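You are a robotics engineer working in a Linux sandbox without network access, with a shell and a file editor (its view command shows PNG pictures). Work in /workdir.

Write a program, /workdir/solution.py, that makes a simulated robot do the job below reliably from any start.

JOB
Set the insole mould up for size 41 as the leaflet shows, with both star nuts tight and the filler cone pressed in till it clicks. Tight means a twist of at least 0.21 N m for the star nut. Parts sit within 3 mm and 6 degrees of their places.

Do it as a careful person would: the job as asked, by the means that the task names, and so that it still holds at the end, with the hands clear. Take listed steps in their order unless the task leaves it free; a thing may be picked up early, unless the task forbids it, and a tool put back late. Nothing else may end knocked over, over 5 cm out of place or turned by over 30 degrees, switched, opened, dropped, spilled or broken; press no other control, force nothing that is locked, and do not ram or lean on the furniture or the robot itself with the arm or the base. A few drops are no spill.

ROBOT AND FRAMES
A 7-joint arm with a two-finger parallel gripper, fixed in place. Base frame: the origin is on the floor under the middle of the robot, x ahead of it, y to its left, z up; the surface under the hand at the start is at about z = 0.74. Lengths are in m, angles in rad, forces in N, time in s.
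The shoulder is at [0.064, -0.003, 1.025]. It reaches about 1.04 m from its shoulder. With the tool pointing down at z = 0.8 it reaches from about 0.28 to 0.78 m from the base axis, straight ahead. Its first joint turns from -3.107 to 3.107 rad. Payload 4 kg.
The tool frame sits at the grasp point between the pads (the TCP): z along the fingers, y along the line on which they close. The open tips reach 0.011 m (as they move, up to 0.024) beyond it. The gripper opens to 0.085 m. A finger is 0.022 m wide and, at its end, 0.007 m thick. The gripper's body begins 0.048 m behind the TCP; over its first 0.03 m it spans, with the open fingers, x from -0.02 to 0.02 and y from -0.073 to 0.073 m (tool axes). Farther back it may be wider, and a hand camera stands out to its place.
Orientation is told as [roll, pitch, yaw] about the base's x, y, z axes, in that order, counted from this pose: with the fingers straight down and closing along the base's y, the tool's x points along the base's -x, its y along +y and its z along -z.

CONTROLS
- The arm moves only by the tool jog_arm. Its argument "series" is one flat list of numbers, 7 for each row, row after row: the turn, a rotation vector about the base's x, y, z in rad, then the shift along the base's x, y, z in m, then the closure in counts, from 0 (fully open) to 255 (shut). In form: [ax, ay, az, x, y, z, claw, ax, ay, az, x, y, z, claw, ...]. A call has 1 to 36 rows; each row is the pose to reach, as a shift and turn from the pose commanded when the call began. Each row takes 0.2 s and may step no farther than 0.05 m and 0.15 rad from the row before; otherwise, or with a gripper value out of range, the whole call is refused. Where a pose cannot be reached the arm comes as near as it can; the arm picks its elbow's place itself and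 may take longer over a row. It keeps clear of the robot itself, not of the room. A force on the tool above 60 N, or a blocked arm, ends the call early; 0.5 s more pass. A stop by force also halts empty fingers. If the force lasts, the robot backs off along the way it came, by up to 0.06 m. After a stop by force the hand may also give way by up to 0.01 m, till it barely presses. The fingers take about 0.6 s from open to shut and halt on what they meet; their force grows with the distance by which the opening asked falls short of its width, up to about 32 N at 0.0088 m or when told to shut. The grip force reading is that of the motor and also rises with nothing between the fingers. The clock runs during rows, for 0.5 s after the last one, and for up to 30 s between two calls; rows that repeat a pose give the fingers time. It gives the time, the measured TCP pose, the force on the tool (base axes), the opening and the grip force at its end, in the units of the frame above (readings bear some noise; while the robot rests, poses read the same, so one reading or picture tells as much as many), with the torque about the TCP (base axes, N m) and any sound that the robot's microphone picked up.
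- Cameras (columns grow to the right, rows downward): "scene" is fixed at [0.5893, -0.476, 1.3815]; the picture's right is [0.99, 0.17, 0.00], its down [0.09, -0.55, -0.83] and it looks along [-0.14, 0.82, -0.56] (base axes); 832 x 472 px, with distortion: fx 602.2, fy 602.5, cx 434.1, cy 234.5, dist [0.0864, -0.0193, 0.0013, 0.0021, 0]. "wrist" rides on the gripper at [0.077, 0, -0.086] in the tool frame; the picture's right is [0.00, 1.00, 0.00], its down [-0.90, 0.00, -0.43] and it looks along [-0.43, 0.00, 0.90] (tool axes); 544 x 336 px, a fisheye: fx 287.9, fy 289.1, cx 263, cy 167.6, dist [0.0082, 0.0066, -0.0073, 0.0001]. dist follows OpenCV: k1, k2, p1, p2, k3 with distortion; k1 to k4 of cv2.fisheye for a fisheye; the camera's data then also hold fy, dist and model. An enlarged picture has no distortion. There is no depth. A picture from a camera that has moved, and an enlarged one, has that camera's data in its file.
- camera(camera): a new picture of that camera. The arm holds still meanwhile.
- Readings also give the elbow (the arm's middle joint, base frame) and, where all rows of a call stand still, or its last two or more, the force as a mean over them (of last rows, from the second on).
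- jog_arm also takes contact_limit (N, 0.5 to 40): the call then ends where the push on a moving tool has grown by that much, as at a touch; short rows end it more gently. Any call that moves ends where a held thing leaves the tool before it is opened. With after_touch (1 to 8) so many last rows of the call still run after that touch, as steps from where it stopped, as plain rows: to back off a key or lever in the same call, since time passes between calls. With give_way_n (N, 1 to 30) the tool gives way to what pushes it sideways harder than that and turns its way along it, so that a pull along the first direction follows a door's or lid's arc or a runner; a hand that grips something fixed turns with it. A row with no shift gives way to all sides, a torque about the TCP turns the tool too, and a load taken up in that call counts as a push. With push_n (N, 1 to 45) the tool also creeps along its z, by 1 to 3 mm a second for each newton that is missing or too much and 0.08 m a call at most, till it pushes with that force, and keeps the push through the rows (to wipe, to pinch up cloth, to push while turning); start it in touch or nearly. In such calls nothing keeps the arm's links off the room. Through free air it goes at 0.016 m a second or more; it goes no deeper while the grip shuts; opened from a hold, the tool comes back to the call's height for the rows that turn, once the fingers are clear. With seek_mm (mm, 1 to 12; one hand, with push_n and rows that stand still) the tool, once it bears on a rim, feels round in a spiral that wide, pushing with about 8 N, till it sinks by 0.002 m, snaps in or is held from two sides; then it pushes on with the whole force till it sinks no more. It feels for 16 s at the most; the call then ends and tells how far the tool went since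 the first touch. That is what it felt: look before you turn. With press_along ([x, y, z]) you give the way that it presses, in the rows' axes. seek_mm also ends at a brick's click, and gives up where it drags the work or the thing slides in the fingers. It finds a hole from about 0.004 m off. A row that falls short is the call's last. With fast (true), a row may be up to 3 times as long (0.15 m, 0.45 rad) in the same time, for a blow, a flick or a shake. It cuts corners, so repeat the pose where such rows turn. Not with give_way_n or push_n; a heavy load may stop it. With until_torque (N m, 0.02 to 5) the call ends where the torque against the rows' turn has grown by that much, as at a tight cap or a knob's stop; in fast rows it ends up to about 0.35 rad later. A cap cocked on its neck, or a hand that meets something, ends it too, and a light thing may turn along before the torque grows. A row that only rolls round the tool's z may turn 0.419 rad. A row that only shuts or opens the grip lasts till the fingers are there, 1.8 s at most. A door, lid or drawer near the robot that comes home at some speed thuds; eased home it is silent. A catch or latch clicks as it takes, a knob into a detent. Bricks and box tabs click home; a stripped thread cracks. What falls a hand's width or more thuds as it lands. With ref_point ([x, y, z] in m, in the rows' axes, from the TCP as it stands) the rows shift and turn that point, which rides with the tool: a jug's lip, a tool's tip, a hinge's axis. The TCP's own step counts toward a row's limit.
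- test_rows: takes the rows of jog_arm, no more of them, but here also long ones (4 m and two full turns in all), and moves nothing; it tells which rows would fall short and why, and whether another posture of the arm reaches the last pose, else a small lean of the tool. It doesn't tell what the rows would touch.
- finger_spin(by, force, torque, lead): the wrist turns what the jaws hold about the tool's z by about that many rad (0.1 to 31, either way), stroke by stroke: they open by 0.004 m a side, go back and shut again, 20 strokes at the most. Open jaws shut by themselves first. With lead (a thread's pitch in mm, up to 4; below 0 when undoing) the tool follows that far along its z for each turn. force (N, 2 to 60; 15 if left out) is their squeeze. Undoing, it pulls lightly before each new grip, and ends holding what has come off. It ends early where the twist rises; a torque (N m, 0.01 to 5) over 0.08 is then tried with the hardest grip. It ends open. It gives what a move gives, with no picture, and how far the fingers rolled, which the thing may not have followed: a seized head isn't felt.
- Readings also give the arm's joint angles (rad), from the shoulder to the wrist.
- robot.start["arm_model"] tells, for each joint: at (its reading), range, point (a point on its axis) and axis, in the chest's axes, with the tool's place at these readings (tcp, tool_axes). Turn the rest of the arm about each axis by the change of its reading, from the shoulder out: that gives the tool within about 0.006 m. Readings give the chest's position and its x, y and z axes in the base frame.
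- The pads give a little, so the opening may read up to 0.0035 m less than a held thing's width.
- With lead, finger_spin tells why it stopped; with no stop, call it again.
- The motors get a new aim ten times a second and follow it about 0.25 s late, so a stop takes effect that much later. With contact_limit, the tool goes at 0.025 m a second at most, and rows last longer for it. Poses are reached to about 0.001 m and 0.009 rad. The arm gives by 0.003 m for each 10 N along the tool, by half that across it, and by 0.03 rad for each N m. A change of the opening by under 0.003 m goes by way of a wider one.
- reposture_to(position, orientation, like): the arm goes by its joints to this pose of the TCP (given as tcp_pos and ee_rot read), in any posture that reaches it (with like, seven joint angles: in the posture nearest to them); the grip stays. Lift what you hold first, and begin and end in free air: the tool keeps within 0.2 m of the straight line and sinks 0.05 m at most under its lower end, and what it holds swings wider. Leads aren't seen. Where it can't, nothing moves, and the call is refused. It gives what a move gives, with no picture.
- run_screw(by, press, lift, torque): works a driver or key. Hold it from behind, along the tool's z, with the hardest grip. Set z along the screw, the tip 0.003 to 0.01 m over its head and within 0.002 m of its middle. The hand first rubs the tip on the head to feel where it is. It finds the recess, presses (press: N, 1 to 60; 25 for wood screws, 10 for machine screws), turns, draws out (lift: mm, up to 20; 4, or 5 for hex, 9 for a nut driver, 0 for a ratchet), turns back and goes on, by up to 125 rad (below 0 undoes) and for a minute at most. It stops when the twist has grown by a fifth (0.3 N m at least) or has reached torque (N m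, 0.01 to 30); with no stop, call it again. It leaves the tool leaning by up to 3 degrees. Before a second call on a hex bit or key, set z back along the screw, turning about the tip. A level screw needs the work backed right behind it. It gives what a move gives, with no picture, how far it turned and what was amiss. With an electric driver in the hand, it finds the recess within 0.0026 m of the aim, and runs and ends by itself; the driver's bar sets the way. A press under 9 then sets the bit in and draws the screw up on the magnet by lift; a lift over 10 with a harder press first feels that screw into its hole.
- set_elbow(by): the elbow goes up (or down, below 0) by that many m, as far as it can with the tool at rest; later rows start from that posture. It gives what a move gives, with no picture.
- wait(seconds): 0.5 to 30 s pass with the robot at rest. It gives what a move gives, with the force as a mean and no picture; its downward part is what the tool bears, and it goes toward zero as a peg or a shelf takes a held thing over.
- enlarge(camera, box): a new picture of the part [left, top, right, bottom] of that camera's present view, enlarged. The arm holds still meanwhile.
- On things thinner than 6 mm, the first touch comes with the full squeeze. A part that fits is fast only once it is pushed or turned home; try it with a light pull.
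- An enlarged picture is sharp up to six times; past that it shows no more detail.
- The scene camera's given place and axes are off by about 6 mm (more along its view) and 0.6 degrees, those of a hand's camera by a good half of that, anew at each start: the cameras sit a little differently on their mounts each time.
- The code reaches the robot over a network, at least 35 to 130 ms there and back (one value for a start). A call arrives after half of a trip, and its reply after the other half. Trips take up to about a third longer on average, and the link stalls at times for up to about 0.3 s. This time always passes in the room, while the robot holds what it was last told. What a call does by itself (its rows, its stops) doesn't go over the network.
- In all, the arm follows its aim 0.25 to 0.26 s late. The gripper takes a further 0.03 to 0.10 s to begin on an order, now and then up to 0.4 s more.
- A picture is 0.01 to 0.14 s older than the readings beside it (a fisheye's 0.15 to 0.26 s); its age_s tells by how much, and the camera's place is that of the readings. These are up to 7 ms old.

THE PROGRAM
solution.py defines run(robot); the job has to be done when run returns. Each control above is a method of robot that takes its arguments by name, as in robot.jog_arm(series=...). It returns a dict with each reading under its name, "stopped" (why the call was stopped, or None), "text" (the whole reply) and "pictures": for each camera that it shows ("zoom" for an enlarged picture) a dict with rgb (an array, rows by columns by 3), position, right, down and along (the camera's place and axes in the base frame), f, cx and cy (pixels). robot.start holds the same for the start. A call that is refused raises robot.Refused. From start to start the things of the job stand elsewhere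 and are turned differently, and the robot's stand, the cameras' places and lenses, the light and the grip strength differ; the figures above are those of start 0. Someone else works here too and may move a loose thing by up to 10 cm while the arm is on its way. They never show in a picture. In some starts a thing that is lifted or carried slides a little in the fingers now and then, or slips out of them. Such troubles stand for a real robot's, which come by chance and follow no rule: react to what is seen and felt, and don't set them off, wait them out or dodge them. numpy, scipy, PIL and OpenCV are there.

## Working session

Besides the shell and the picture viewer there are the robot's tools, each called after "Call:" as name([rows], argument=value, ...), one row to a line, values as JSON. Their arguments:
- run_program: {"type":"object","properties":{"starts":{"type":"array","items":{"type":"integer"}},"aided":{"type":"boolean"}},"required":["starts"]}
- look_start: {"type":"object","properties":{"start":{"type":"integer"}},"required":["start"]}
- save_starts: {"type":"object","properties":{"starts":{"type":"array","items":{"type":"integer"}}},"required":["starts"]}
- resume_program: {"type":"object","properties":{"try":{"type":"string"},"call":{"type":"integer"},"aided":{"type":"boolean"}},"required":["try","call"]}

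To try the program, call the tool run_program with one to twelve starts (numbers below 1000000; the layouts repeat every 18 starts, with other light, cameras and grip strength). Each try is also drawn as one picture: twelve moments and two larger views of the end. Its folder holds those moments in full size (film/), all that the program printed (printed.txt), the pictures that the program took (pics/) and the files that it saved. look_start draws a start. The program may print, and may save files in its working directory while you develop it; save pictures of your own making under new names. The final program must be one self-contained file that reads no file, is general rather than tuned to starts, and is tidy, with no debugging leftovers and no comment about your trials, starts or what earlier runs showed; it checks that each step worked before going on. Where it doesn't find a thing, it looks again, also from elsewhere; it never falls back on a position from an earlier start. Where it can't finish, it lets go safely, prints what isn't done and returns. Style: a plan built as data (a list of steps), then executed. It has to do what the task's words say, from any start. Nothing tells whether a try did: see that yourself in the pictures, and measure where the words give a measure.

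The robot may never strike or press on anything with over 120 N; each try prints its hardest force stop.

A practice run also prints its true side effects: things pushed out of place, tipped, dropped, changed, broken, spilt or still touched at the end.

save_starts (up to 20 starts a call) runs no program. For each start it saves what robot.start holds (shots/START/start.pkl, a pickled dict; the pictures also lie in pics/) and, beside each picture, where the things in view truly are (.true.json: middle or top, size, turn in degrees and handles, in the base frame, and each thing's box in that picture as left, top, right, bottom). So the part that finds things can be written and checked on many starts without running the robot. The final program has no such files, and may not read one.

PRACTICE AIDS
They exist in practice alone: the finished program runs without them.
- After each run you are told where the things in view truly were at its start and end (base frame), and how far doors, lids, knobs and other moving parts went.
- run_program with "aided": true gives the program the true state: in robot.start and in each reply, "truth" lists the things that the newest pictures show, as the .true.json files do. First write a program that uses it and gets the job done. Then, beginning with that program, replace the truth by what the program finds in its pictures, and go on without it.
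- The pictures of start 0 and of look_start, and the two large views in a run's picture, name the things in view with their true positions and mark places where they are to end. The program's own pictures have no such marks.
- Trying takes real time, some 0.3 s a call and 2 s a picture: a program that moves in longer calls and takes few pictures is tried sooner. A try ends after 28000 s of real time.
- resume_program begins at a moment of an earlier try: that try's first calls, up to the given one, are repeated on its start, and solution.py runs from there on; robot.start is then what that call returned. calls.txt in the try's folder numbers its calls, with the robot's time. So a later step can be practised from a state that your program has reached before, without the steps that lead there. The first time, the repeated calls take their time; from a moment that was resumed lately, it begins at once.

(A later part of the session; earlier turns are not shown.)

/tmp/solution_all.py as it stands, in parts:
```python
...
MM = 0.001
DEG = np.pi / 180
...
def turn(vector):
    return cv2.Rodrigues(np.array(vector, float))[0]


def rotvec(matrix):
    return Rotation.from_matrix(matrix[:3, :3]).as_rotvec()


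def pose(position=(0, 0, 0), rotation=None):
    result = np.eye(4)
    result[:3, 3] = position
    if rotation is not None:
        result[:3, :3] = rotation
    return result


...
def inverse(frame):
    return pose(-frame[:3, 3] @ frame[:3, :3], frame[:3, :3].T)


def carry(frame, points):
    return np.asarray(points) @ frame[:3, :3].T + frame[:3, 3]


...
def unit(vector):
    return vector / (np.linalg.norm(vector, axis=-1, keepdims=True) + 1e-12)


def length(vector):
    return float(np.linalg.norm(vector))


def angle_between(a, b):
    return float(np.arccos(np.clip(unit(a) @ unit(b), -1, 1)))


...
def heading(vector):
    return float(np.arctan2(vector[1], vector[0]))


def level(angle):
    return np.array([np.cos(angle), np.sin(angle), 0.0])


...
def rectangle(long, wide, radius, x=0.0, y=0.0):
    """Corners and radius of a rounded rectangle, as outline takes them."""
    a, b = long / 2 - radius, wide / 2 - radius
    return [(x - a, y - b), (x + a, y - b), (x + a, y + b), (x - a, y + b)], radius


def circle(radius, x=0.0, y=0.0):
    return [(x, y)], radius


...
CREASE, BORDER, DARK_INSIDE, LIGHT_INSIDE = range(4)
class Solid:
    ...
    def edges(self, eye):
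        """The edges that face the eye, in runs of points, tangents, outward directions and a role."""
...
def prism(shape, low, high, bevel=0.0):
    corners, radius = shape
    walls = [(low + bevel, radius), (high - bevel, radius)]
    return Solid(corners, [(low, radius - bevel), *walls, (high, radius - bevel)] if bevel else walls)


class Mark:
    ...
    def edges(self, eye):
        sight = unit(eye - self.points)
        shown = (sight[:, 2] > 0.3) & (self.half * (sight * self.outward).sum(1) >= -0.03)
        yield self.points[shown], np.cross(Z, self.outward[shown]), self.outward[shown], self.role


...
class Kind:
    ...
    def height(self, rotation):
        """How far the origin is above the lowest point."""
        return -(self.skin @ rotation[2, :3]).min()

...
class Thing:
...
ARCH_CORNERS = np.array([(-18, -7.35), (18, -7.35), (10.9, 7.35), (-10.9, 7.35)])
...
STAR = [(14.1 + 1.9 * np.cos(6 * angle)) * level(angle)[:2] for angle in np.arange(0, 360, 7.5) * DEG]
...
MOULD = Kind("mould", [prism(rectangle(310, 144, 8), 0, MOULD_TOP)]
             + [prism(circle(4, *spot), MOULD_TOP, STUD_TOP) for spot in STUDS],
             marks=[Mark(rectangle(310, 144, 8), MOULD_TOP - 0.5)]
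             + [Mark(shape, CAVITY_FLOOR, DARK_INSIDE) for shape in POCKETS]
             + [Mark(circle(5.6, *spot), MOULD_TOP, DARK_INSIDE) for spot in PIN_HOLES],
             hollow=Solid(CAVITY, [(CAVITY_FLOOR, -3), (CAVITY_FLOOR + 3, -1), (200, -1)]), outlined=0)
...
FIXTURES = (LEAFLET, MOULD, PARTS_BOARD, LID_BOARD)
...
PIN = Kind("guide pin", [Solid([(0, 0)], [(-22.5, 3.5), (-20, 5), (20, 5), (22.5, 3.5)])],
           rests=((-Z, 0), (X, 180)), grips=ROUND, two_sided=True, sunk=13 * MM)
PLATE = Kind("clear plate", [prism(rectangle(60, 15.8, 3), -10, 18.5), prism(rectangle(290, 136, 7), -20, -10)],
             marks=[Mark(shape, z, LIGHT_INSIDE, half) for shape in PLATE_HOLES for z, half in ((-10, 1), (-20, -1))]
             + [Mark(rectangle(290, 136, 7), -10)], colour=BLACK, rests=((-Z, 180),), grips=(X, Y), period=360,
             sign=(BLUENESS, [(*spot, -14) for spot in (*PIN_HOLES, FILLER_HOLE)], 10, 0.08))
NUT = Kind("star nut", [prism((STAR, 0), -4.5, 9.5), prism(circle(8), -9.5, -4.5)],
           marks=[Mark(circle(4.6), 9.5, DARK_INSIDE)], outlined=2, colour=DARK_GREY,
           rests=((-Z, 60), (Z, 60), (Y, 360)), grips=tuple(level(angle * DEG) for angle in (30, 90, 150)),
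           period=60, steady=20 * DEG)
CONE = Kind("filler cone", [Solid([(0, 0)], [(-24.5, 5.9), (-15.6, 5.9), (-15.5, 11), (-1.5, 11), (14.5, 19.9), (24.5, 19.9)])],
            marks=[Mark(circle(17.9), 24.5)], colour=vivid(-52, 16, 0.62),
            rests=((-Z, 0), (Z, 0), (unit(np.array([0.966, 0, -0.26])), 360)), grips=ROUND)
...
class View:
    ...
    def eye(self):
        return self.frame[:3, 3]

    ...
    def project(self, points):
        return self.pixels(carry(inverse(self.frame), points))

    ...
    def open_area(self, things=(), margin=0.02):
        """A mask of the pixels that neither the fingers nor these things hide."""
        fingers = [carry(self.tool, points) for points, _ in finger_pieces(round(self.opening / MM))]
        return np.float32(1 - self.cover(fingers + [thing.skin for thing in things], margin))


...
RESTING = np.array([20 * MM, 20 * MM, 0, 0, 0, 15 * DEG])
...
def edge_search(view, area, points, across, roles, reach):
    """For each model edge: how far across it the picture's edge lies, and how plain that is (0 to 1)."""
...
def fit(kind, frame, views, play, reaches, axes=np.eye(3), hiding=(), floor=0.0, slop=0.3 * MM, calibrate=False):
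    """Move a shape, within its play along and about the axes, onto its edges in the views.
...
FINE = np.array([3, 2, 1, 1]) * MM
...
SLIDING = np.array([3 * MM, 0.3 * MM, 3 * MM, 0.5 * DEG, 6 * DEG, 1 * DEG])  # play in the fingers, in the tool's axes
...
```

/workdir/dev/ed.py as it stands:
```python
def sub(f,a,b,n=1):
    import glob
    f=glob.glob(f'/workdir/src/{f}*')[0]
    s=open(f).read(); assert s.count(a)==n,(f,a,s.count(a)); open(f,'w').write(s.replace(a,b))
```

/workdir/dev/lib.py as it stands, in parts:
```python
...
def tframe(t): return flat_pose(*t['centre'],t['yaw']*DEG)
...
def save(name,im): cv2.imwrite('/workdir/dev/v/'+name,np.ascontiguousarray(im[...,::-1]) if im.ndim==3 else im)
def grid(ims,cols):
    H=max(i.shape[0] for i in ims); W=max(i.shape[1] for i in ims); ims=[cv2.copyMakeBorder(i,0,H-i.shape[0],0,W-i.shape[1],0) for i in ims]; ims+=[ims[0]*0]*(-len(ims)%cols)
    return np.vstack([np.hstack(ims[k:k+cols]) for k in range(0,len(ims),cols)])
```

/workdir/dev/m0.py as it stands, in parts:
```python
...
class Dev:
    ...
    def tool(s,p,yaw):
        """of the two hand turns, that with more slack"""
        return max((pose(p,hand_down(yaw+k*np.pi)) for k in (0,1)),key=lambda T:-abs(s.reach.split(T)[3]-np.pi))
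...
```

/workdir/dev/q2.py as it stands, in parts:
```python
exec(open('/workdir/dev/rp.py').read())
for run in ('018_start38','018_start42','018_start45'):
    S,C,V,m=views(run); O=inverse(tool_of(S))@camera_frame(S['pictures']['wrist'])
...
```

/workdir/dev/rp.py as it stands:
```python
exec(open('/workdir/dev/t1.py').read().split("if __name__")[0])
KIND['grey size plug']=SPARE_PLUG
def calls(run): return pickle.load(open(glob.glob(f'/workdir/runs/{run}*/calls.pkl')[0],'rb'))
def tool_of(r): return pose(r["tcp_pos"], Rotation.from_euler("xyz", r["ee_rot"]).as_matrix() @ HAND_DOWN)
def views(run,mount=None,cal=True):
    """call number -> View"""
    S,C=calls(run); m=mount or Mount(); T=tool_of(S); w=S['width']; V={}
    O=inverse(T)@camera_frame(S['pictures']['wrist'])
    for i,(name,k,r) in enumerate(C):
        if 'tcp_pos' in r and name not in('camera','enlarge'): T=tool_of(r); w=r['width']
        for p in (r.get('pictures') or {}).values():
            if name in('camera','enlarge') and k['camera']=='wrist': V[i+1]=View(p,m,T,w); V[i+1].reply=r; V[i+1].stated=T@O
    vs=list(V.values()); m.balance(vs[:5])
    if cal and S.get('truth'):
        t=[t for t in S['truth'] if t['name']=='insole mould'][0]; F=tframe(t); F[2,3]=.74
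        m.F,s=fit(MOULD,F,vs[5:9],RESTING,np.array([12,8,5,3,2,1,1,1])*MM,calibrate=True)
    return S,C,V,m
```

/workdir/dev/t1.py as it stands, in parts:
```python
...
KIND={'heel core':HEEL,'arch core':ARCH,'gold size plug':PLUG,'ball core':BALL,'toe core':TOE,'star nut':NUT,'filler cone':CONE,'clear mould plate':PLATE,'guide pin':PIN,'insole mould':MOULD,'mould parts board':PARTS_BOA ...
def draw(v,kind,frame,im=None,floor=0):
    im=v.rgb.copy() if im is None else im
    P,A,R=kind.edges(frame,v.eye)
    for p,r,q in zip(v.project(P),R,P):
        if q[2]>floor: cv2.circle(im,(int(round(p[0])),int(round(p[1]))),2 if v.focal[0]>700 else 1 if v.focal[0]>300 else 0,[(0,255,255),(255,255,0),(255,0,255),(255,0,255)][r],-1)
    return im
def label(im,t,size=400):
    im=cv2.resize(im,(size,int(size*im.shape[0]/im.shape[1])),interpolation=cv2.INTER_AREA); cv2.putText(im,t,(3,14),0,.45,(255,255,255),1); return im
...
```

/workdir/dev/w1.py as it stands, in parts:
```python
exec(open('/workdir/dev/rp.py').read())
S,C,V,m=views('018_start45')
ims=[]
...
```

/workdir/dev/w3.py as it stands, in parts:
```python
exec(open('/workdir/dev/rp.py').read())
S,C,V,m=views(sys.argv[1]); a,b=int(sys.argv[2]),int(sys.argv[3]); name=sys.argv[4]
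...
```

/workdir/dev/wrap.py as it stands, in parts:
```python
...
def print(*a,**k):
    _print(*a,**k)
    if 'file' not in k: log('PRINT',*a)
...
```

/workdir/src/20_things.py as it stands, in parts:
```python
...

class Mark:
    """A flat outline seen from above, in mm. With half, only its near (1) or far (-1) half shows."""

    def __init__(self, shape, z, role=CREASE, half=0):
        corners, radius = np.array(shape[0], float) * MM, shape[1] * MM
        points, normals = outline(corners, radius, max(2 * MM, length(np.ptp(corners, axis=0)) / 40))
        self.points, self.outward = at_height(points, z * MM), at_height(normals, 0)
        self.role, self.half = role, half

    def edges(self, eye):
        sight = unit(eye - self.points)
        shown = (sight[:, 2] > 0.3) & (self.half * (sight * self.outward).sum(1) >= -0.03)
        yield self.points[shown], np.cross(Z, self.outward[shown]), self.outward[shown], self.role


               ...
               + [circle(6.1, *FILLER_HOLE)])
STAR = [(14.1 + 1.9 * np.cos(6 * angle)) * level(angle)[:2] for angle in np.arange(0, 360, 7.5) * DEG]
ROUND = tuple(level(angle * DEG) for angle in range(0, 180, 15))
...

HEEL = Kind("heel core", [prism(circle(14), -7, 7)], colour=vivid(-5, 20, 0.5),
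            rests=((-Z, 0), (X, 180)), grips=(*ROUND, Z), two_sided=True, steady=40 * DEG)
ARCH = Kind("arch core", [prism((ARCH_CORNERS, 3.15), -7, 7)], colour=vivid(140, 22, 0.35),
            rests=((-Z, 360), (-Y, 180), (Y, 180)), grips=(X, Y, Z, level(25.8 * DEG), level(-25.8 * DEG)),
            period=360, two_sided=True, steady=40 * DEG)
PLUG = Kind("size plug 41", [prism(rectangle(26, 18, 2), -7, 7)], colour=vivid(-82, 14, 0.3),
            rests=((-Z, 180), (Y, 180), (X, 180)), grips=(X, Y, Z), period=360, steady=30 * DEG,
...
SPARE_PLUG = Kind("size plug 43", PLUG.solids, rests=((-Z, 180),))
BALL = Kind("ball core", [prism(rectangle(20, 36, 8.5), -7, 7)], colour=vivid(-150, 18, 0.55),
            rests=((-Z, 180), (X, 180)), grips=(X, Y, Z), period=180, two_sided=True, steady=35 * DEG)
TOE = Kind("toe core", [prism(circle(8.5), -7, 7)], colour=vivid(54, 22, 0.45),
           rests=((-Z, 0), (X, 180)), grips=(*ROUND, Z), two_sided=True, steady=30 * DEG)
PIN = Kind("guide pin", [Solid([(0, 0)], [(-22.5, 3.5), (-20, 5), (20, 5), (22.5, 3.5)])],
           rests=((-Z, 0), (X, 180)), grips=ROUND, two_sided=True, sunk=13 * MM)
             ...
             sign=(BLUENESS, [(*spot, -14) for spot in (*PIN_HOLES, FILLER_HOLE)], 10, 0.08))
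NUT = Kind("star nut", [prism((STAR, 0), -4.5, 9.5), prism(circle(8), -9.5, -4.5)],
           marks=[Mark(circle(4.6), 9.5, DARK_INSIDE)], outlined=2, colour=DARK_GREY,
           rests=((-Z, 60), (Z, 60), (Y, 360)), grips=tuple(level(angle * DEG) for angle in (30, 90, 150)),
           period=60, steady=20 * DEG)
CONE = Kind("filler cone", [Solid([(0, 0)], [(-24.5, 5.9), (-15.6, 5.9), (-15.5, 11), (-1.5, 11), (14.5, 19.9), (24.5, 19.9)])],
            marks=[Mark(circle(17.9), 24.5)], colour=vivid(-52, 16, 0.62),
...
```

```bash
cd /workdir && cat > /tmp/e.py <<'E'
exec(open('/workdir/dev/ed.py').read())
for s in ('circle(14)','(ARCH_CORNERS, 3.15)','rectangle(26, 18, 2)','rectangle(20, 36, 8.5)','circle(8.5)'):
    sub('20',f'prism({s}, -7, 7)',f'core({s})')
sub('20','''class Mark:''','''def core(shape):
    return prism(shape, -7, 7, bevel=0.35)


class Mark:''')
E
python3 /tmp/e.py
cat > dev/w2.py <<'E'
exec(open('/workdir/dev/rp.py').read())
import dataclasses
res={}
for run in ('018_start38','018_start42','018_start45'):
    S,C,V,m=views(run)
    for n,v in V.items():
        if v.focal[0]<500: continue
        for t in v.reply.get('truth',[]):
            if t['name'] in ('star nut','filler cone','guide pin') and t['tilt'] in (0,1):
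                px=v.project(np.array(t['centre']))
                if length(px-v.size/2)>90: continue
                K0=KIND[t['name']]; F=tframe(t)
                zs=np.array([.74,.749,.758,.779,.745,.754,.770])+K0.height(np.eye(3)); k=abs(zs-F[2,3]).argmin()
                if abs(zs[k]-F[2,3])>.0006: continue
                F[2,3]=zs[k]; row=[]
                fl={.745:.759,.754:.77,.770:.78}.get(round(zs[k]-K0.height(np.eye(3)),3),0)
                for b in (0,.4,.8,1.2):
                    K=dataclasses.replace(NUT,solids=[prism((STAR,0),-4.5,9.5,b),prism(circle(8),-9.5,-4.5)]) if K0 is NUT else K0
                    G,s0=fit(K,F,[v],RESTING,np.r_[.005,FINE],floor=fl)
                    H,s=fit(K,G,[v],RESTING+[0,0,.02,0,0,0],np.array([2,1,1,1,1])*MM,floor=fl)
                    d=length(G[:3,3]-v.eye); row+=[(length(H[:3,3]-v.eye)/d-1)*100,s0]
                res.setdefault(t['name'],[]).append([n,d*1e3]+row)
for k,r in res.items():
    r=np.array(r); print(k,len(r)); print(r[np.argsort(r[:,1])][:9]); print(' mean',r.mean(0))
E
python3 dev/w2.py; grep -n -A32 "click_in" runs/018_start45/trace.txt | cut -c1-260 | tail -5;  sed -n '/ 11[7-9][0-9] \|^1[12][0-9][0-9] /p' runs/018_start45/trace.txt | cut -c1-330 | tail -42
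```

```text
filler cone 8
[[462.   166.29   0.16   0.99   0.16   0.99   0.16   0.99   0.16   0.99]
 [481.   168.45   0.06   0.98   0.06   0.98   0.06   0.98   0.06   0.98]
 [456.   169.88   0.28   0.99   0.28   0.99   0.28   0.99   0.28   0.99]
 [441.   169.93   0.22   0.94   0.22   0.94   0.22   0.94   0.22   0.94]
 [ 30.   189.45  -0.12   0.92  -0.12   0.92  -0.12   0.92  -0.12   0.92]
 [ 36.   198.18  -0.11   0.94  -0.11   0.94  -0.11   0.94  -0.11   0.94]
 [ 24.   199.52  -0.15   0.96  -0.15   0.96  -0.15   0.96  -0.15   0.96]
 [459.   209.8    0.48   0.94   0.48   0.94   0.48   0.94   0.48   0.94]]
 mean [298.62 183.94   0.1    0.96   0.1    0.96   0.1    0.96   0.1    0.96]
star nut 10
[[437.   156.1   -1.99   0.75  -3.58   0.71  -2.96   0.63  -3.01   0.52]
 [410.   156.42  -1.85   0.75  -4.03   0.69  -2.6    0.62  -2.94   0.49]
 [415.   156.51  -1.68   0.82  -3.11   0.82  -3.25   0.64  -3.54   0.51]
 [380.   157.6   -1.6    0.85  -3.66   0.76  -4.84   0.67  -3.06   0.53]
 [ 44.   205.8   -1.92   0.91  -3.18   0.69  -4.28   0.58  -3.29   0.57]
 [ 40.   206.85  -1.75   0.9   -3.32   0.73  -4.18   0.58  -3.86   0.53]
 [ 42.   207.36  -2.23   0.87  -3.55   0.68  -5.14   0.58  -3.69   0.57]
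 [ 34.   210.48  -1.29   0.9   -2.75   0.78  -3.89   0.62  -3.72   0.52]
 [ 38.   210.64  -0.97   0.91  -2.65   0.73  -4.21   0.62  -3.92   0.55]]
 mean [187.8  188.21  -1.61   0.86  -3.23   0.73  -3.91   0.62  -3.06   0.53]
guide pin 8
[[355.   154.57   1.11   0.92   1.11   0.92   1.11   0.92   1.11   0.92]
 [317.   157.33   3.79   0.89   3.79   0.89   3.79   0.89   3.79   0.89]
 [337.   158.34   2.68   0.89   2.68   0.89   2.68   0.89   2.68   0.89]
 [333.   159.32  -2.01   0.95  -2.01   0.95  -2.01   0.95  -2.01   0.95]
 [ 28.   206.86   3.41   0.79   3.41   0.79   3.41   0.79   3.41   0.79]
 [ 34.   207.8    5.58   0.81   5.58   0.81   5.58   0.81   5.58   0.81]
 [ 32.   209.51  -4.68   0.77  -4.68   0.77  -4.68   0.77  -4.68   0.77]
 [ 28.   211.23   5.25   0.81   5.25   0.81   5.25   0.81   5.25   0.81]]
 mean [183.   183.12   1.89   0.85   1.89   0.85   1.89   0.85   1.89   0.85]
1190 #451  lower (407.5 419.3 794.5 y-0.7 t0.0)
1191 #452   * jog_arm {'contact_limit': 3} stopped in row 4: the force on the tool changed by as much as was asked; the commanded pos  [407.2 419.8 835.4] F [0.3, -0.3, -0.2] w38.0
1191 #452   -> lower 0.0086
1199 #453  * jog_arm {'push_n': 8, 'seek_mm': 4, 'press_along': [0, 0, -1]} stopped in row 3: it sank and bears again, or is held from two sides; the commanded pose i the tool went since the first touch: [0.0006, -0.0032, -0.0087]|heard: snap [408.3 417.6 826.5] F [0.7, 1.1, 0.2] w38.0
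1199 #453 let_go
1202 #456 sits filler cone(407.5 419.3 794.5 y-0.7 t0.0) .
1202 #456  fit sits filler cone s0.97 d [ 1.2 -1.2 -0. ] [-0.   0.  -0.6] err[ 0.7  1.1 -0.5] y7 t0
1202 #456  -> sits False
1202 #456 PRINT setback: the filler cone does not sit in its place
1202 #456 free_hand
1202 #456 locate filler cone(407.5 419.3 794.5 y-0.7 t0.0)
1203 #457  examine filler cone(407.5 419.3 794.5 y-0.7 t0.0) [407.5 419.3 794.5]
1205 #459   recognise filler cone q0.65 (408.3 418.2 793.5 y-0.7 t0.0) err[ 0.3  1.2 -1.5] y7 t0
1205 #459   -> examine True
1205 #459 choose_move filler cone(408.3 418.2 793.5 y-0.7 t0.0) filler cone True
1205 #459  -> choose_move [Move(c0.53 w40 lean>0 goal(407.5 419.3 794.5 y-0.7 t0.0)) True]
1205 #459 pick filler cone(408.3 418.2 793.5 y-0.7 t0.0) Move(c0.53 w40 lean>0 goal(407.5 419.3 794.5 y-0.7 t0.0))
1210 #461  confirm filler cone(408.3 418.2 793.5 y-0.7 t0.0)
1210 #462   fit confirm filler cone s0.91 d [-0.  -0.2  0. ] [-0.   0.   1.4] err[ 0.3  0.9 -1.5] y7 t0
1210 #462   fit confirm filler cone s0.92 d [ 0.  -0.3  0.5] [-0.4  0.3  0.9] err[ 0.4  0.9 -1. ] y7 t0
1210 #462   fit confirm filler cone s0.92 d [0. 0. 0.] [0. 0. 0.] err[ 0.3  0.9 -1.5] y7 t0
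1210 #462   -> confirm True
1216 #466  settle 2 [ 0.2 -0.1  0.5] [-6.4  3.5  0.9] w53.2
1217 #467  * jog_arm {} None heard: pop [409.3 417.7 826.3] F [-1.6, -0.1, 0.7] w38.2
1219 #468  -> pick True
1219 #468 hover (407.5 419.3 794.5 y-0.7 t0.0) 0.0090
1222 #471  fit measure_grip filler cone s0.83 d [-0.  -0.  -0.1] [ 0.  0. -0.] err[ 0.1 -0.1 -1. ] y6 t0
1222 #471  fit measure_grip filler cone s0.89 d [ 0.5 -0.  -0.6] [ 0.1  0.5 -0. ] err[ 0.4  0.3 -0.5] y6 t0
1228 #475  settle 4 [ 0.6 -0.2 -0.6] [-1.1  1.2 -1.6] w38.2
1228 #475 check_mould [filler cone(408.2 419.1 807.9 y-0.8 t0.1)]
1228 #476  fit check_mould mould s0.91 d [ 0.6 -0.2  0. ] [ 0.   0.  -0.1] err[  0.    0.8 -27. ] y-46 t0
1228 #476  -> check_mould True
1228 #476 insert (407.5 419.3 794.5 y-0.7 t0.0) 0.0090
1228 #476  lower (407.5 419.3 794.5 y-0.7 t0.0)
1230 #477   * jog_arm {'contact_limit': 3} stopped in row 4: the force on the tool changed by as much as was asked; the commanded pos  [408.4 418.4 833.7] F [-0.7, -0.2, 0.1] w38.2
1230 #477   -> lower 0.0066
1232 #478  * jog_arm {'push_n': 8, 'seek_mm': 4, 'press_along': [0, 0, -1]} stopped in row 3: it sank and bears again, or is held from two sides; the commanded pose i the tool went since the first touch: [-0.0001, -0.0009, -0.0073]|heard: snap [408.5 418.  826.2] F [0.2, -1.2, 0.0] w38.2
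1232 #478 let_go
1235 #481 sits filler cone(407.5 419.3 794.5 y-0.7 t0.0) .
1235 #481  fit sits filler cone s0.98 d [ 1.1 -1.1 -0. ] [-0.   0.   0.9] err[ 0.6  0.1 -0.5] y6 t0
1235 #481  -> sits True
1235 #481 PRINT done: the mould is set up for size 41
```

```bash
cd /workdir && cat > dev/w4.py <<'E'
exec(open('/workdir/dev/rp.py').read())
S,C,V,m=views('018_start45'); ims=[]
for n,K,nm in ((380,NUT,'nut'),(388,NUT,'nut'),(410,NUT,'nut'),(326,PIN,'pin'),(369,PLATE,'plate'),(471,CONE,'cone')):
    v=V[n]; t=min([t for t in v.reply['truth'] if nm in t['name']],key=lambda t:length(v.tool[:3,3]-t['centre'])); F=tframe(t)
    if n==380: F[2,3]=round(F[2,3]-.0095,3)+.0095 if 0 else .7495
    if n==410: F[2,3]=.7885
    G,s=fit(K,F,[v],RESTING,np.r_[.004,FINE]); print(n,t['centre'],(G-F)[:3,3]*1e3,s)
    im=v.rgb.copy(); im=np.uint8(255*(im/255.)**.55); P,A,R=K.edges(G,v.eye); im=cv2.resize(im,None,fx=2,fy=2,interpolation=cv2.INTER_CUBIC)
    for p,r in zip(v.project(P),R): cv2.circle(im,(int(round(p[0]*2+.5)),int(round(p[1]*2+.5))),2,[(0,255,255),(255,255,0),(255,0,255),(255,0,255)][r],-1)
    ims.append(label(im,str(n),620))
save('a.png',grid(ims,3))
E
python3 dev/w4.py
```

```text
380 [0.254, 0.388, 0.749] [1.05 0.42 0.  ] 0.8518057962586961
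388 [0.311, 0.439, 0.809] [ 0.73 -0.45 -0.  ] 0.8148397618961069
410 [0.312, 0.439, 0.788] [-0.88 -0.74  0.  ] 0.7541854348393126
326 [0.225, 0.539, 0.796] [ 0.67  0.39 -0.  ] 0.9400846083497143
369 [0.353, 0.48, 0.825] [ 0.19 -1.01  0.  ] 0.5509470921144426
471 [0.408, 0.419, 0.81] [ 0.49 -0.72 -0.  ] 0.8616177524822709
```

View /workdir/dev/v/a.png

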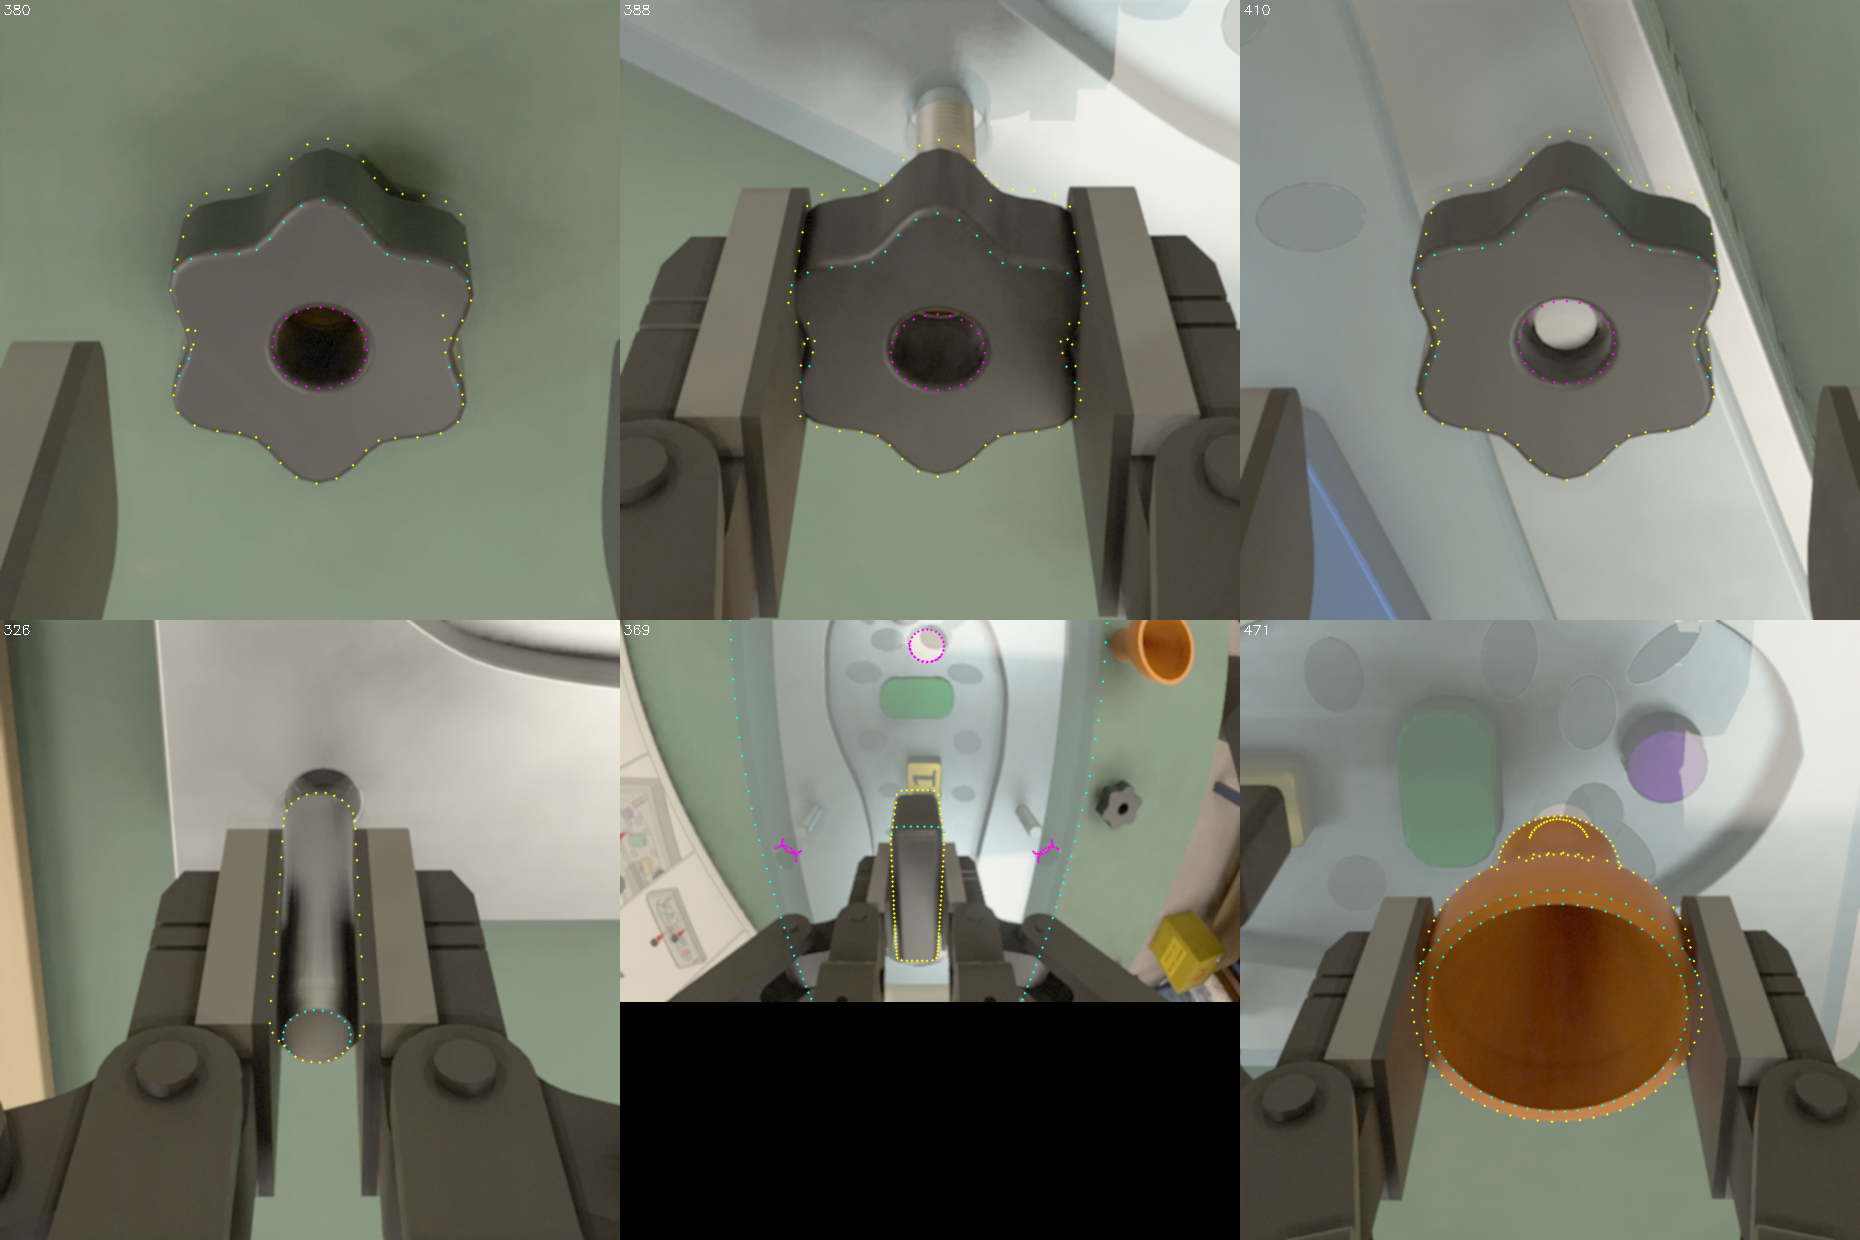

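```bash
cd /workdir && cat > dev/w5.py <<'E'
exec(open('/workdir/dev/rp.py').read())
import dataclasses
data=[]
for run in ('018_start38','018_start42','018_start45'):
    S,C,V,m=views(run)
    for n,v in V.items():
        if v.focal[0]<500: continue
        for t in v.reply.get('truth',[]):
            if t['name']=='star nut' and t['tilt'] in (0,1) and length(v.project(np.array(t['centre']))-v.size/2)<90:
                F=tframe(t); zs=np.array([.74,.749,.758,.779])+.0095; k=abs(zs-F[2,3]).argmin()
                if abs(zs[k]-F[2,3])<.0006: F[2,3]=zs[k]; data.append((v,F))
def make(p):
    star=[(p[0]+p[1]*np.cos(6*a))*level(a)[:2] for a in np.arange(0,360,7.5)*DEG]
    return dataclasses.replace(NUT,solids=[prism((star,0),p[2],p[3],p[4]),prism(circle(8),-9.5,p[2])],marks=[Mark(circle(p[5]),p[3],DARK_INSIDE)])
def score(p,show=False):
    K=make(p); e=[]; b=[]
    for v,F in data:
        G,s=fit(K,F,[v],RESTING,np.array([2,1])*MM); P,A,R=K.edges(G,v.eye)
        o,pl,u=edge_search(v,v.open_area(),P,A,R,.0012); e.append(np.average(np.minimum(abs(o[u]),.0006),weights=pl[u]+.01)*1e3)
        if show: H,_=fit(K,G,[v],RESTING+[0,0,.02,0,0,0],np.array([2,1,1,1,1])*MM); b.append(((length(H[:3,3]-v.eye)/length(G[:3,3]-v.eye)-1)*100,s))
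    if show: print(np.array(b).T)
    return np.mean(e)
p=np.array([14.2,1.8,-2.8,9.5,0,4.6]); best=score(p)
for step in (.4,.2,.1):
  for rep in range(2):
    for k in (0,1,2,4,5):
        for d in (step,-step):
            q=p.copy(); q[k]+=d
            if q[4]<-1e-9: continue
            q[4]=max(q[4],0)*(q[4]>.01); s=score(q)
            if s<best: best,p=s,q; break
  print(p,best)
score(p,True)
E
python3 dev/w5.py
```

```text
[14.6  1.8 -2.4  9.5  0.4  4.6] 0.18232637252711506
[14.6  1.6 -2.2  9.5  0.2  4.8] 0.1630106405333774
[14.6  1.7 -2.3  9.5  0.2  4.8] 0.15999917097750588
[[ 0.27  0.27 -0.1  -0.87  0.83 -0.16  0.64  0.43  0.42  0.52]
 [ 0.94  0.94  0.96  0.94  0.96  0.93  0.96  0.95  0.95  0.93]]
```

```bash
cd /workdir && cat > /tmp/e.py <<'E'
exec(open('/workdir/dev/ed.py').read())
sub('20','(14.1 + 1.9 * np.cos','(14.6 + 1.7 * np.cos')
sub('20','[prism((STAR, 0), -4.5, 9.5), prism(circle(8), -9.5, -4.5)]','[prism((STAR, 0), -2.3, 9.5, bevel=0.2), prism(circle(8), -9.5, -2.3)]')
sub('20','Mark(circle(4.6), 9.5','Mark(circle(4.8), 9.5')
E
python3 /tmp/e.py
cat > dev/w6.py <<'E'
exec(open('/workdir/dev/rp.py').read())
for run in ('018_start38','018_start45'):
    S,C,V,m=views(run); tr=open(glob.glob(f'runs/{run}/trace.txt')[0]).read()
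    seen=set()
    for n,nm in re.findall(r'#(\d+) +fit measure_grip (.*?) s\d',tr):
        n=int(n)
        if n in seen: continue
        seen.add(n); v=V[n]; key={'size plug 41':'gold','clear plate':'plate'}.get(nm,nm)
        g=[]
        for i in range(n-4,n+4):
            r=C[i-1][2]
            if 'tcp_pos' in r and abs(r['width']-v.opening)<.001 and not r.get('stopped'):
                T=tool_of(r); t=min([t for t in r['truth'] if key in t['name']],key=lambda t:length(T[:3,3]-t['centre'])); g.append(carry(inverse(T),t['centre']))
        t=min([t for t in v.reply['truth'] if key in t['name']],key=lambda t:length(v.tool[:3,3]-t['centre']))
        if 3<t['tilt']<177: continue
        K=KIND[t['name']]; F=tframe(t); F[:3,3]=carry(v.tool,np.mean(g,0)); ax=v.tool[:3,:3]
        if t['tilt']>90: F=F@pose(rotation=turn(X*np.pi))
        o=f'{run[-2:]} {n} {nm[:10]:10}'
        for play in (np.array([3*MM,.3*MM,.2*MM,.2*DEG,.3*DEG,1*DEG]),SLIDING):
            G,s=fit(K,F,[v],play,np.r_[5*MM,FINE],axes=ax); o+=f' | s{s:.2f} {(G-F)[:3,3]@ax*1e3} {rotvec(G@inverse(F))@ax/DEG}'
        print(o)
E
python3 dev/w6.py
cat > dev/w7.py <<'E'
exec(open('/workdir/dev/rp.py').read())
for run in ('018_start38','018_start45'):
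    S,C,V,m=views(run); tr=open(glob.glob(f'runs/{run}/trace.txt')[0]).read()
    for n in re.findall(r'#(\d+) +fit (?:check|refind)_mould',tr):
        n=int(n); v=V[n]; TT=v.reply['truth']; hide=[]
        for t in TT:
            K=KIND.get(t['name'])
            if K and K not in FIXTURES and K is not PLATE and length(np.array(t['centre'])-m.F[:3,3])<.25: hide.append(Thing(K,tframe(t)))
        G,s=fit(MOULD,m.F,[v],RESTING,FINE,hiding=hide); t=[t for t in TT if t['name']=='insole mould'][0]
        print(run[-2:],n,'s%.2f'%s,'at tool',(G@inverse(m.F)@v.tool-v.tool)[:2,3]*1e3,'centre',G[:2,3]*1e3,t['centre'][:2],'yaw %.2f'%(heading(G[:,0])/DEG),'lean %.0f'%(angle_between(v.tool[:3,2],-Z)/DEG))
E
python3 dev/w7.py
```

```text
38 58 arch core  | s0.85 [-0.3   0.16  0.  ] [-0.   -0.03  0.11] | s0.94 [ 1.76  0.01 -2.41] [0.02 1.57 0.04]
38 85 arch core  | s0.93 [-0.44  0.47  0.06] [0.   0.09 0.31] | s0.94 [-1.07  0.28  0.84] [-0.01  0.61  0.3 ]
45 56 arch core  | s0.79 [ 0.68  0.27 -0.  ] [ 0.   -0.02  0.21] | s0.96 [0.18 0.36 0.87] [ 0.04 -2.67  0.37]
45 78 heel core  | s0.94 [0.9  0.54 0.02] [ 0.01 -0.05  0.04] | s1.00 [-0.03  0.63  1.08] [ 0.02 -2.17  0.02]
45 167 size plug  | s0.89 [0.35 0.15 0.02] [0.01 0.05 0.19] | s0.98 [-1.05  0.17  2.51] [ 0.04 -1.27  0.23]
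45 230 size plug  | s0.71 [ 0.44  0.21 -0.  ] [ 0.01 -0.03  0.22] | s0.86 [-0.74  0.24  2.2 ] [ 0.08 -1.86  0.25]
45 242 size plug  | s0.73 [0.84 0.15 0.01] [0.01 0.02 0.23] | s0.92 [-0.59  0.25  1.95] [0.1  0.87 0.14]
45 286 toe core   | s0.86 [0.44 0.09 0.  ] [ 0. -0. -0.] | s0.99 [-0.73  0.21  1.45] [ 0.02 -1.78  0.  ]
45 305 ball core  | s0.81 [0.92 0.24 0.  ] [-0.01 -0.03 -0.12] | s0.97 [-0.11  0.37  0.83] [ 0.01  1.43 -0.06]
45 326 guide pin  | s0.87 [0.87 0.18 0.01] [ 0.01 -0.02 -0.  ] | s0.87 [0.68 0.16 0.29] [ 0.05 -0.08 -0.  ]
45 348 guide pin  | s0.71 [ 0.65  0.13 -0.  ] [0.01 0.01 0.  ] | s0.78 [0.64 0.12 0.26] [ 0.08  0.92 -0.  ]
45 369 clear plat | s0.56 [1.1  0.29 0.08] [-0.11 -0.05  0.92] | s0.59 [0.86 0.05 0.48] [-0.47  0.63  1.02]
45 388 star nut   | s0.86 [0.45 0.27 0.04] [-0.    0.02 -0.06] | s0.87 [-0.32  0.33  0.96] [-0.02  0.78  0.16]
45 400 star nut   | s0.85 [0.56 0.29 0.06] [0.02 0.05 0.04] | s0.86 [-0.27  0.42  1.22] [ 0.06  2.33 -0.06]
45 426 star nut   | s0.79 [0.85 0.32 0.04] [0.01 0.04 0.23] | s0.87 [-0.62  0.37  1.71] [-0.05  1.21  0.23]
45 450 filler con | s0.86 [0.6  0.73 0.04] [ 0.11  0.08 -0.01] | s0.85 [0.43 0.6  0.27] [ 0.62  0.08 -0.01]
45 471 filler con | s0.88 [0.26 0.45 0.11] [ 0.1   0.19 -0.01] | s0.88 [0.19 0.38 0.34] [ 0.41  0.46 -0.02]
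38 63 s0.73 at tool [-0.36 -0.14] centre [480.27 509.71] [0.481, 0.51] yaw -32.42 lean 3
38 89 s0.71 at tool [-1.12 -1.59] centre [479.63 508.51] [0.48, 0.509] yaw -32.03 lean 2
38 93 s0.73 at tool [-0.77 -0.92] centre [479.76 509.34] [0.48, 0.509] yaw -31.87 lean 24
45 60 s0.78 at tool [0.32 0.22] centre [353.36 479.35] [0.353, 0.479] yaw -45.58 lean 5
45 83 s0.71 at tool [ 0.7  -0.04] centre [353.76 479.1 ] [0.353, 0.479] yaw -45.63 lean 11
45 171 s0.81 at tool [-0.32  0.32] centre [352.68 479.39] [0.353, 0.479] yaw -45.82 lean 38
45 234 s0.70 at tool [-2.18  0.3 ] centre [350.84 479.32] [0.353, 0.479] yaw -46.82 lean 43
45 238 s0.76 at tool [-0.24  0.91] centre [352.85 479.93] [0.353, 0.479] yaw -45.76 lean 24
45 269 s0.75 at tool [-1.1   1.48] centre [351.86 480.54] [0.353, 0.479] yaw -45.51 lean 0
45 289 s0.83 at tool [-0.09  0.34] centre [353.14 479.68] [0.353, 0.479] yaw -45.88 lean 0
45 308 s0.84 at tool [ 0.07 -0.4 ] centre [353.06 478.67] [0.353, 0.479] yaw -45.68 lean 0
45 328 s0.99 at tool [0.38 0.45] centre [353.53 479.84] [0.353, 0.479] yaw -45.55 lean 0
45 350 s0.97 at tool [ 0.11 -0.32] centre [352.98 478.7 ] [0.353, 0.479] yaw -45.63 lean 0
45 371 s0.97 at tool [ 0.16 -0.72] centre [353.15 478.36] [0.353, 0.479] yaw -45.52 lean 0
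45 393 s0.91 at tool [ 1.55 -1.1 ] centre [354.62 477.9 ] [0.353, 0.479] yaw -45.80 lean 2
45 397 s0.93 at tool [0.16 0.08] centre [353.15 479.16] [0.353, 0.479] yaw -45.69 lean 24
45 429 s1.00 at tool [-0.51 -1.1 ] centre [352.44 478.03] [0.353, 0.479] yaw -45.76 lean 2
45 451 s0.92 at tool [ 0.05 -0.37] centre [353.1  478.76] [0.353, 0.479] yaw -45.75 lean 0
45 476 s0.90 at tool [-0.06 -0.1 ] centre [353.05 479.08] [0.353, 0.479] yaw -45.80 lean 0
```

```bash
cd /workdir && cat > dev/w8.py <<'E'
exec(open('/workdir/dev/rp.py').read())
ims=[]
for run in ('018_start38','018_start45'):
    S,C,V,m=views(run); tr=open(glob.glob(f'runs/{run}/trace.txt')[0]).read(); print(m.F[:2,3]*1e3,heading(m.F[:,0])/DEG)
    for n in sorted({int(n) for n in re.findall(r'#(\d+) +fit (?:measure_grip|sits)',tr)}):
        v=V[n]; TT=v.reply['truth']; hide=[]
        if length((v.tool[:3,3]-m.F[:3,3])[:2])>.17: continue
        for t in TT:
            K=KIND.get(t['name'])
            if K and K not in FIXTURES and K is not PLATE and length(np.array(t['centre'])-m.F[:3,3])<.25: hide.append(Thing(K,tframe(t)))
        ax=np.c_[unit(v.tool[:3,0]*(1,1,0)),unit(v.tool[:3,1]*(1,1,0)),Z]
        G,s=fit(MOULD,m.F,[v],np.array([2*MM,2*MM,0,0,0,.001]),np.array([2,1.5,1,1])*MM,hiding=hide)
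        P,A,R=MOULD.edges(G,v.eye); o,pl,u=edge_search(v,v.open_area(hide,.008),P,A,R,.0012)
        near=min(hide,key=lambda t:length(t.position-v.tool[:3,3]))
        print(run[-2:],n,'held' if 'measure' in re.search(r'#%d +fit (\w+)'%n,tr)[1] else 'sits',near.kind.name,'s%.2f'%s,u.sum(),(G-m.F)[:3,3]@ax*1e3)
        if n in(58,56,78,286,305,326,388,450): ims.append(label(draw(v,MOULD,G),str(n),460))
save('a.png',grid(ims,4))
E
python3 dev/w8.py
```

```text
[480.75 510.09] -32.037157395105304
38 58 held arch core s0.99 48 [-0.82  0.54 -0.  ]
38 85 held arch core s0.89 53 [-0.01  2.76 -0.  ]
[353.   479.08] -45.69018431406176
45 56 held arch core s1.00 45 [0.22 0.5  0.  ]
45 64 sits arch core s0.60 13 [ 0.17  0.47 -0.  ]
45 78 held heel core s0.85 17 [ 0.23  0.52 -0.  ]
45 88 sits heel core s0.00 0 [0. 0. 0.]
45 167 held size plug 41 s0.80 16 [ 0.17  0.26 -0.  ]
45 176 sits arch core s1.00 38 [ 0.43  0.53 -0.  ]
45 230 held size plug 41 s0.00 1 [ 0.  0. -0.]
45 242 held size plug 41 s0.45 9 [ 0.05  0.47 -0.  ]
45 249 sits arch core s0.40 8 [ 0.95  0.18 -0.  ]
45 267 held size plug 41 s1.00 21 [ 0.52  0.35 -0.  ]
45 273 sits size plug 41 s0.00 0 [0. 0. 0.]
45 286 held toe core s0.20 4 [0.14 0.02 0.  ]
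45 294 sits toe core s0.00 0 [0. 0. 0.]
45 305 held ball core s1.00 20 [ 0.18  0.76 -0.  ]
45 313 sits ball core s0.60 12 [-0.16  0.64 -0.  ]
45 326 held guide pin s0.95 19 [ 0.46  0.47 -0.  ]
45 333 sits guide pin s0.45 9 [ 0.43  0.49 -0.  ]
45 348 held guide pin s0.90 18 [-0.1   0.34 -0.  ]
45 355 sits guide pin s0.35 7 [-0.  0.  0.]
45 369 held size plug 41 s1.00 46 [ 0.03  0.47 -0.  ]
45 376 sits size plug 41 s0.98 48 [-0.12  0.18 -0.  ]
45 388 held star nut s0.25 5 [ 0.31  0.18 -0.  ]
45 400 held star nut s0.20 4 [ 0.65  0.38 -0.  ]
45 410 sits star nut s0.30 6 [ 0.34  0.88 -0.  ]
45 426 held star nut s0.20 4 [ 0.81  0.47 -0.  ]
45 437 sits star nut s0.35 8 [-0.88 -0.05  0.  ]
45 450 held filler cone s0.00 0 [0. 0. 0.]
45 456 sits filler cone s0.45 9 [-0.14 -0.    0.  ]
45 471 held filler cone s0.00 0 [0. 0. 0.]
45 481 sits filler cone s0.45 9 [-0.26  0.    0.  ]solution_all:823: RuntimeWarning: divide by zero encountered in divide
solution_all:823: RuntimeWarning: invalid value encountered in multiply
```

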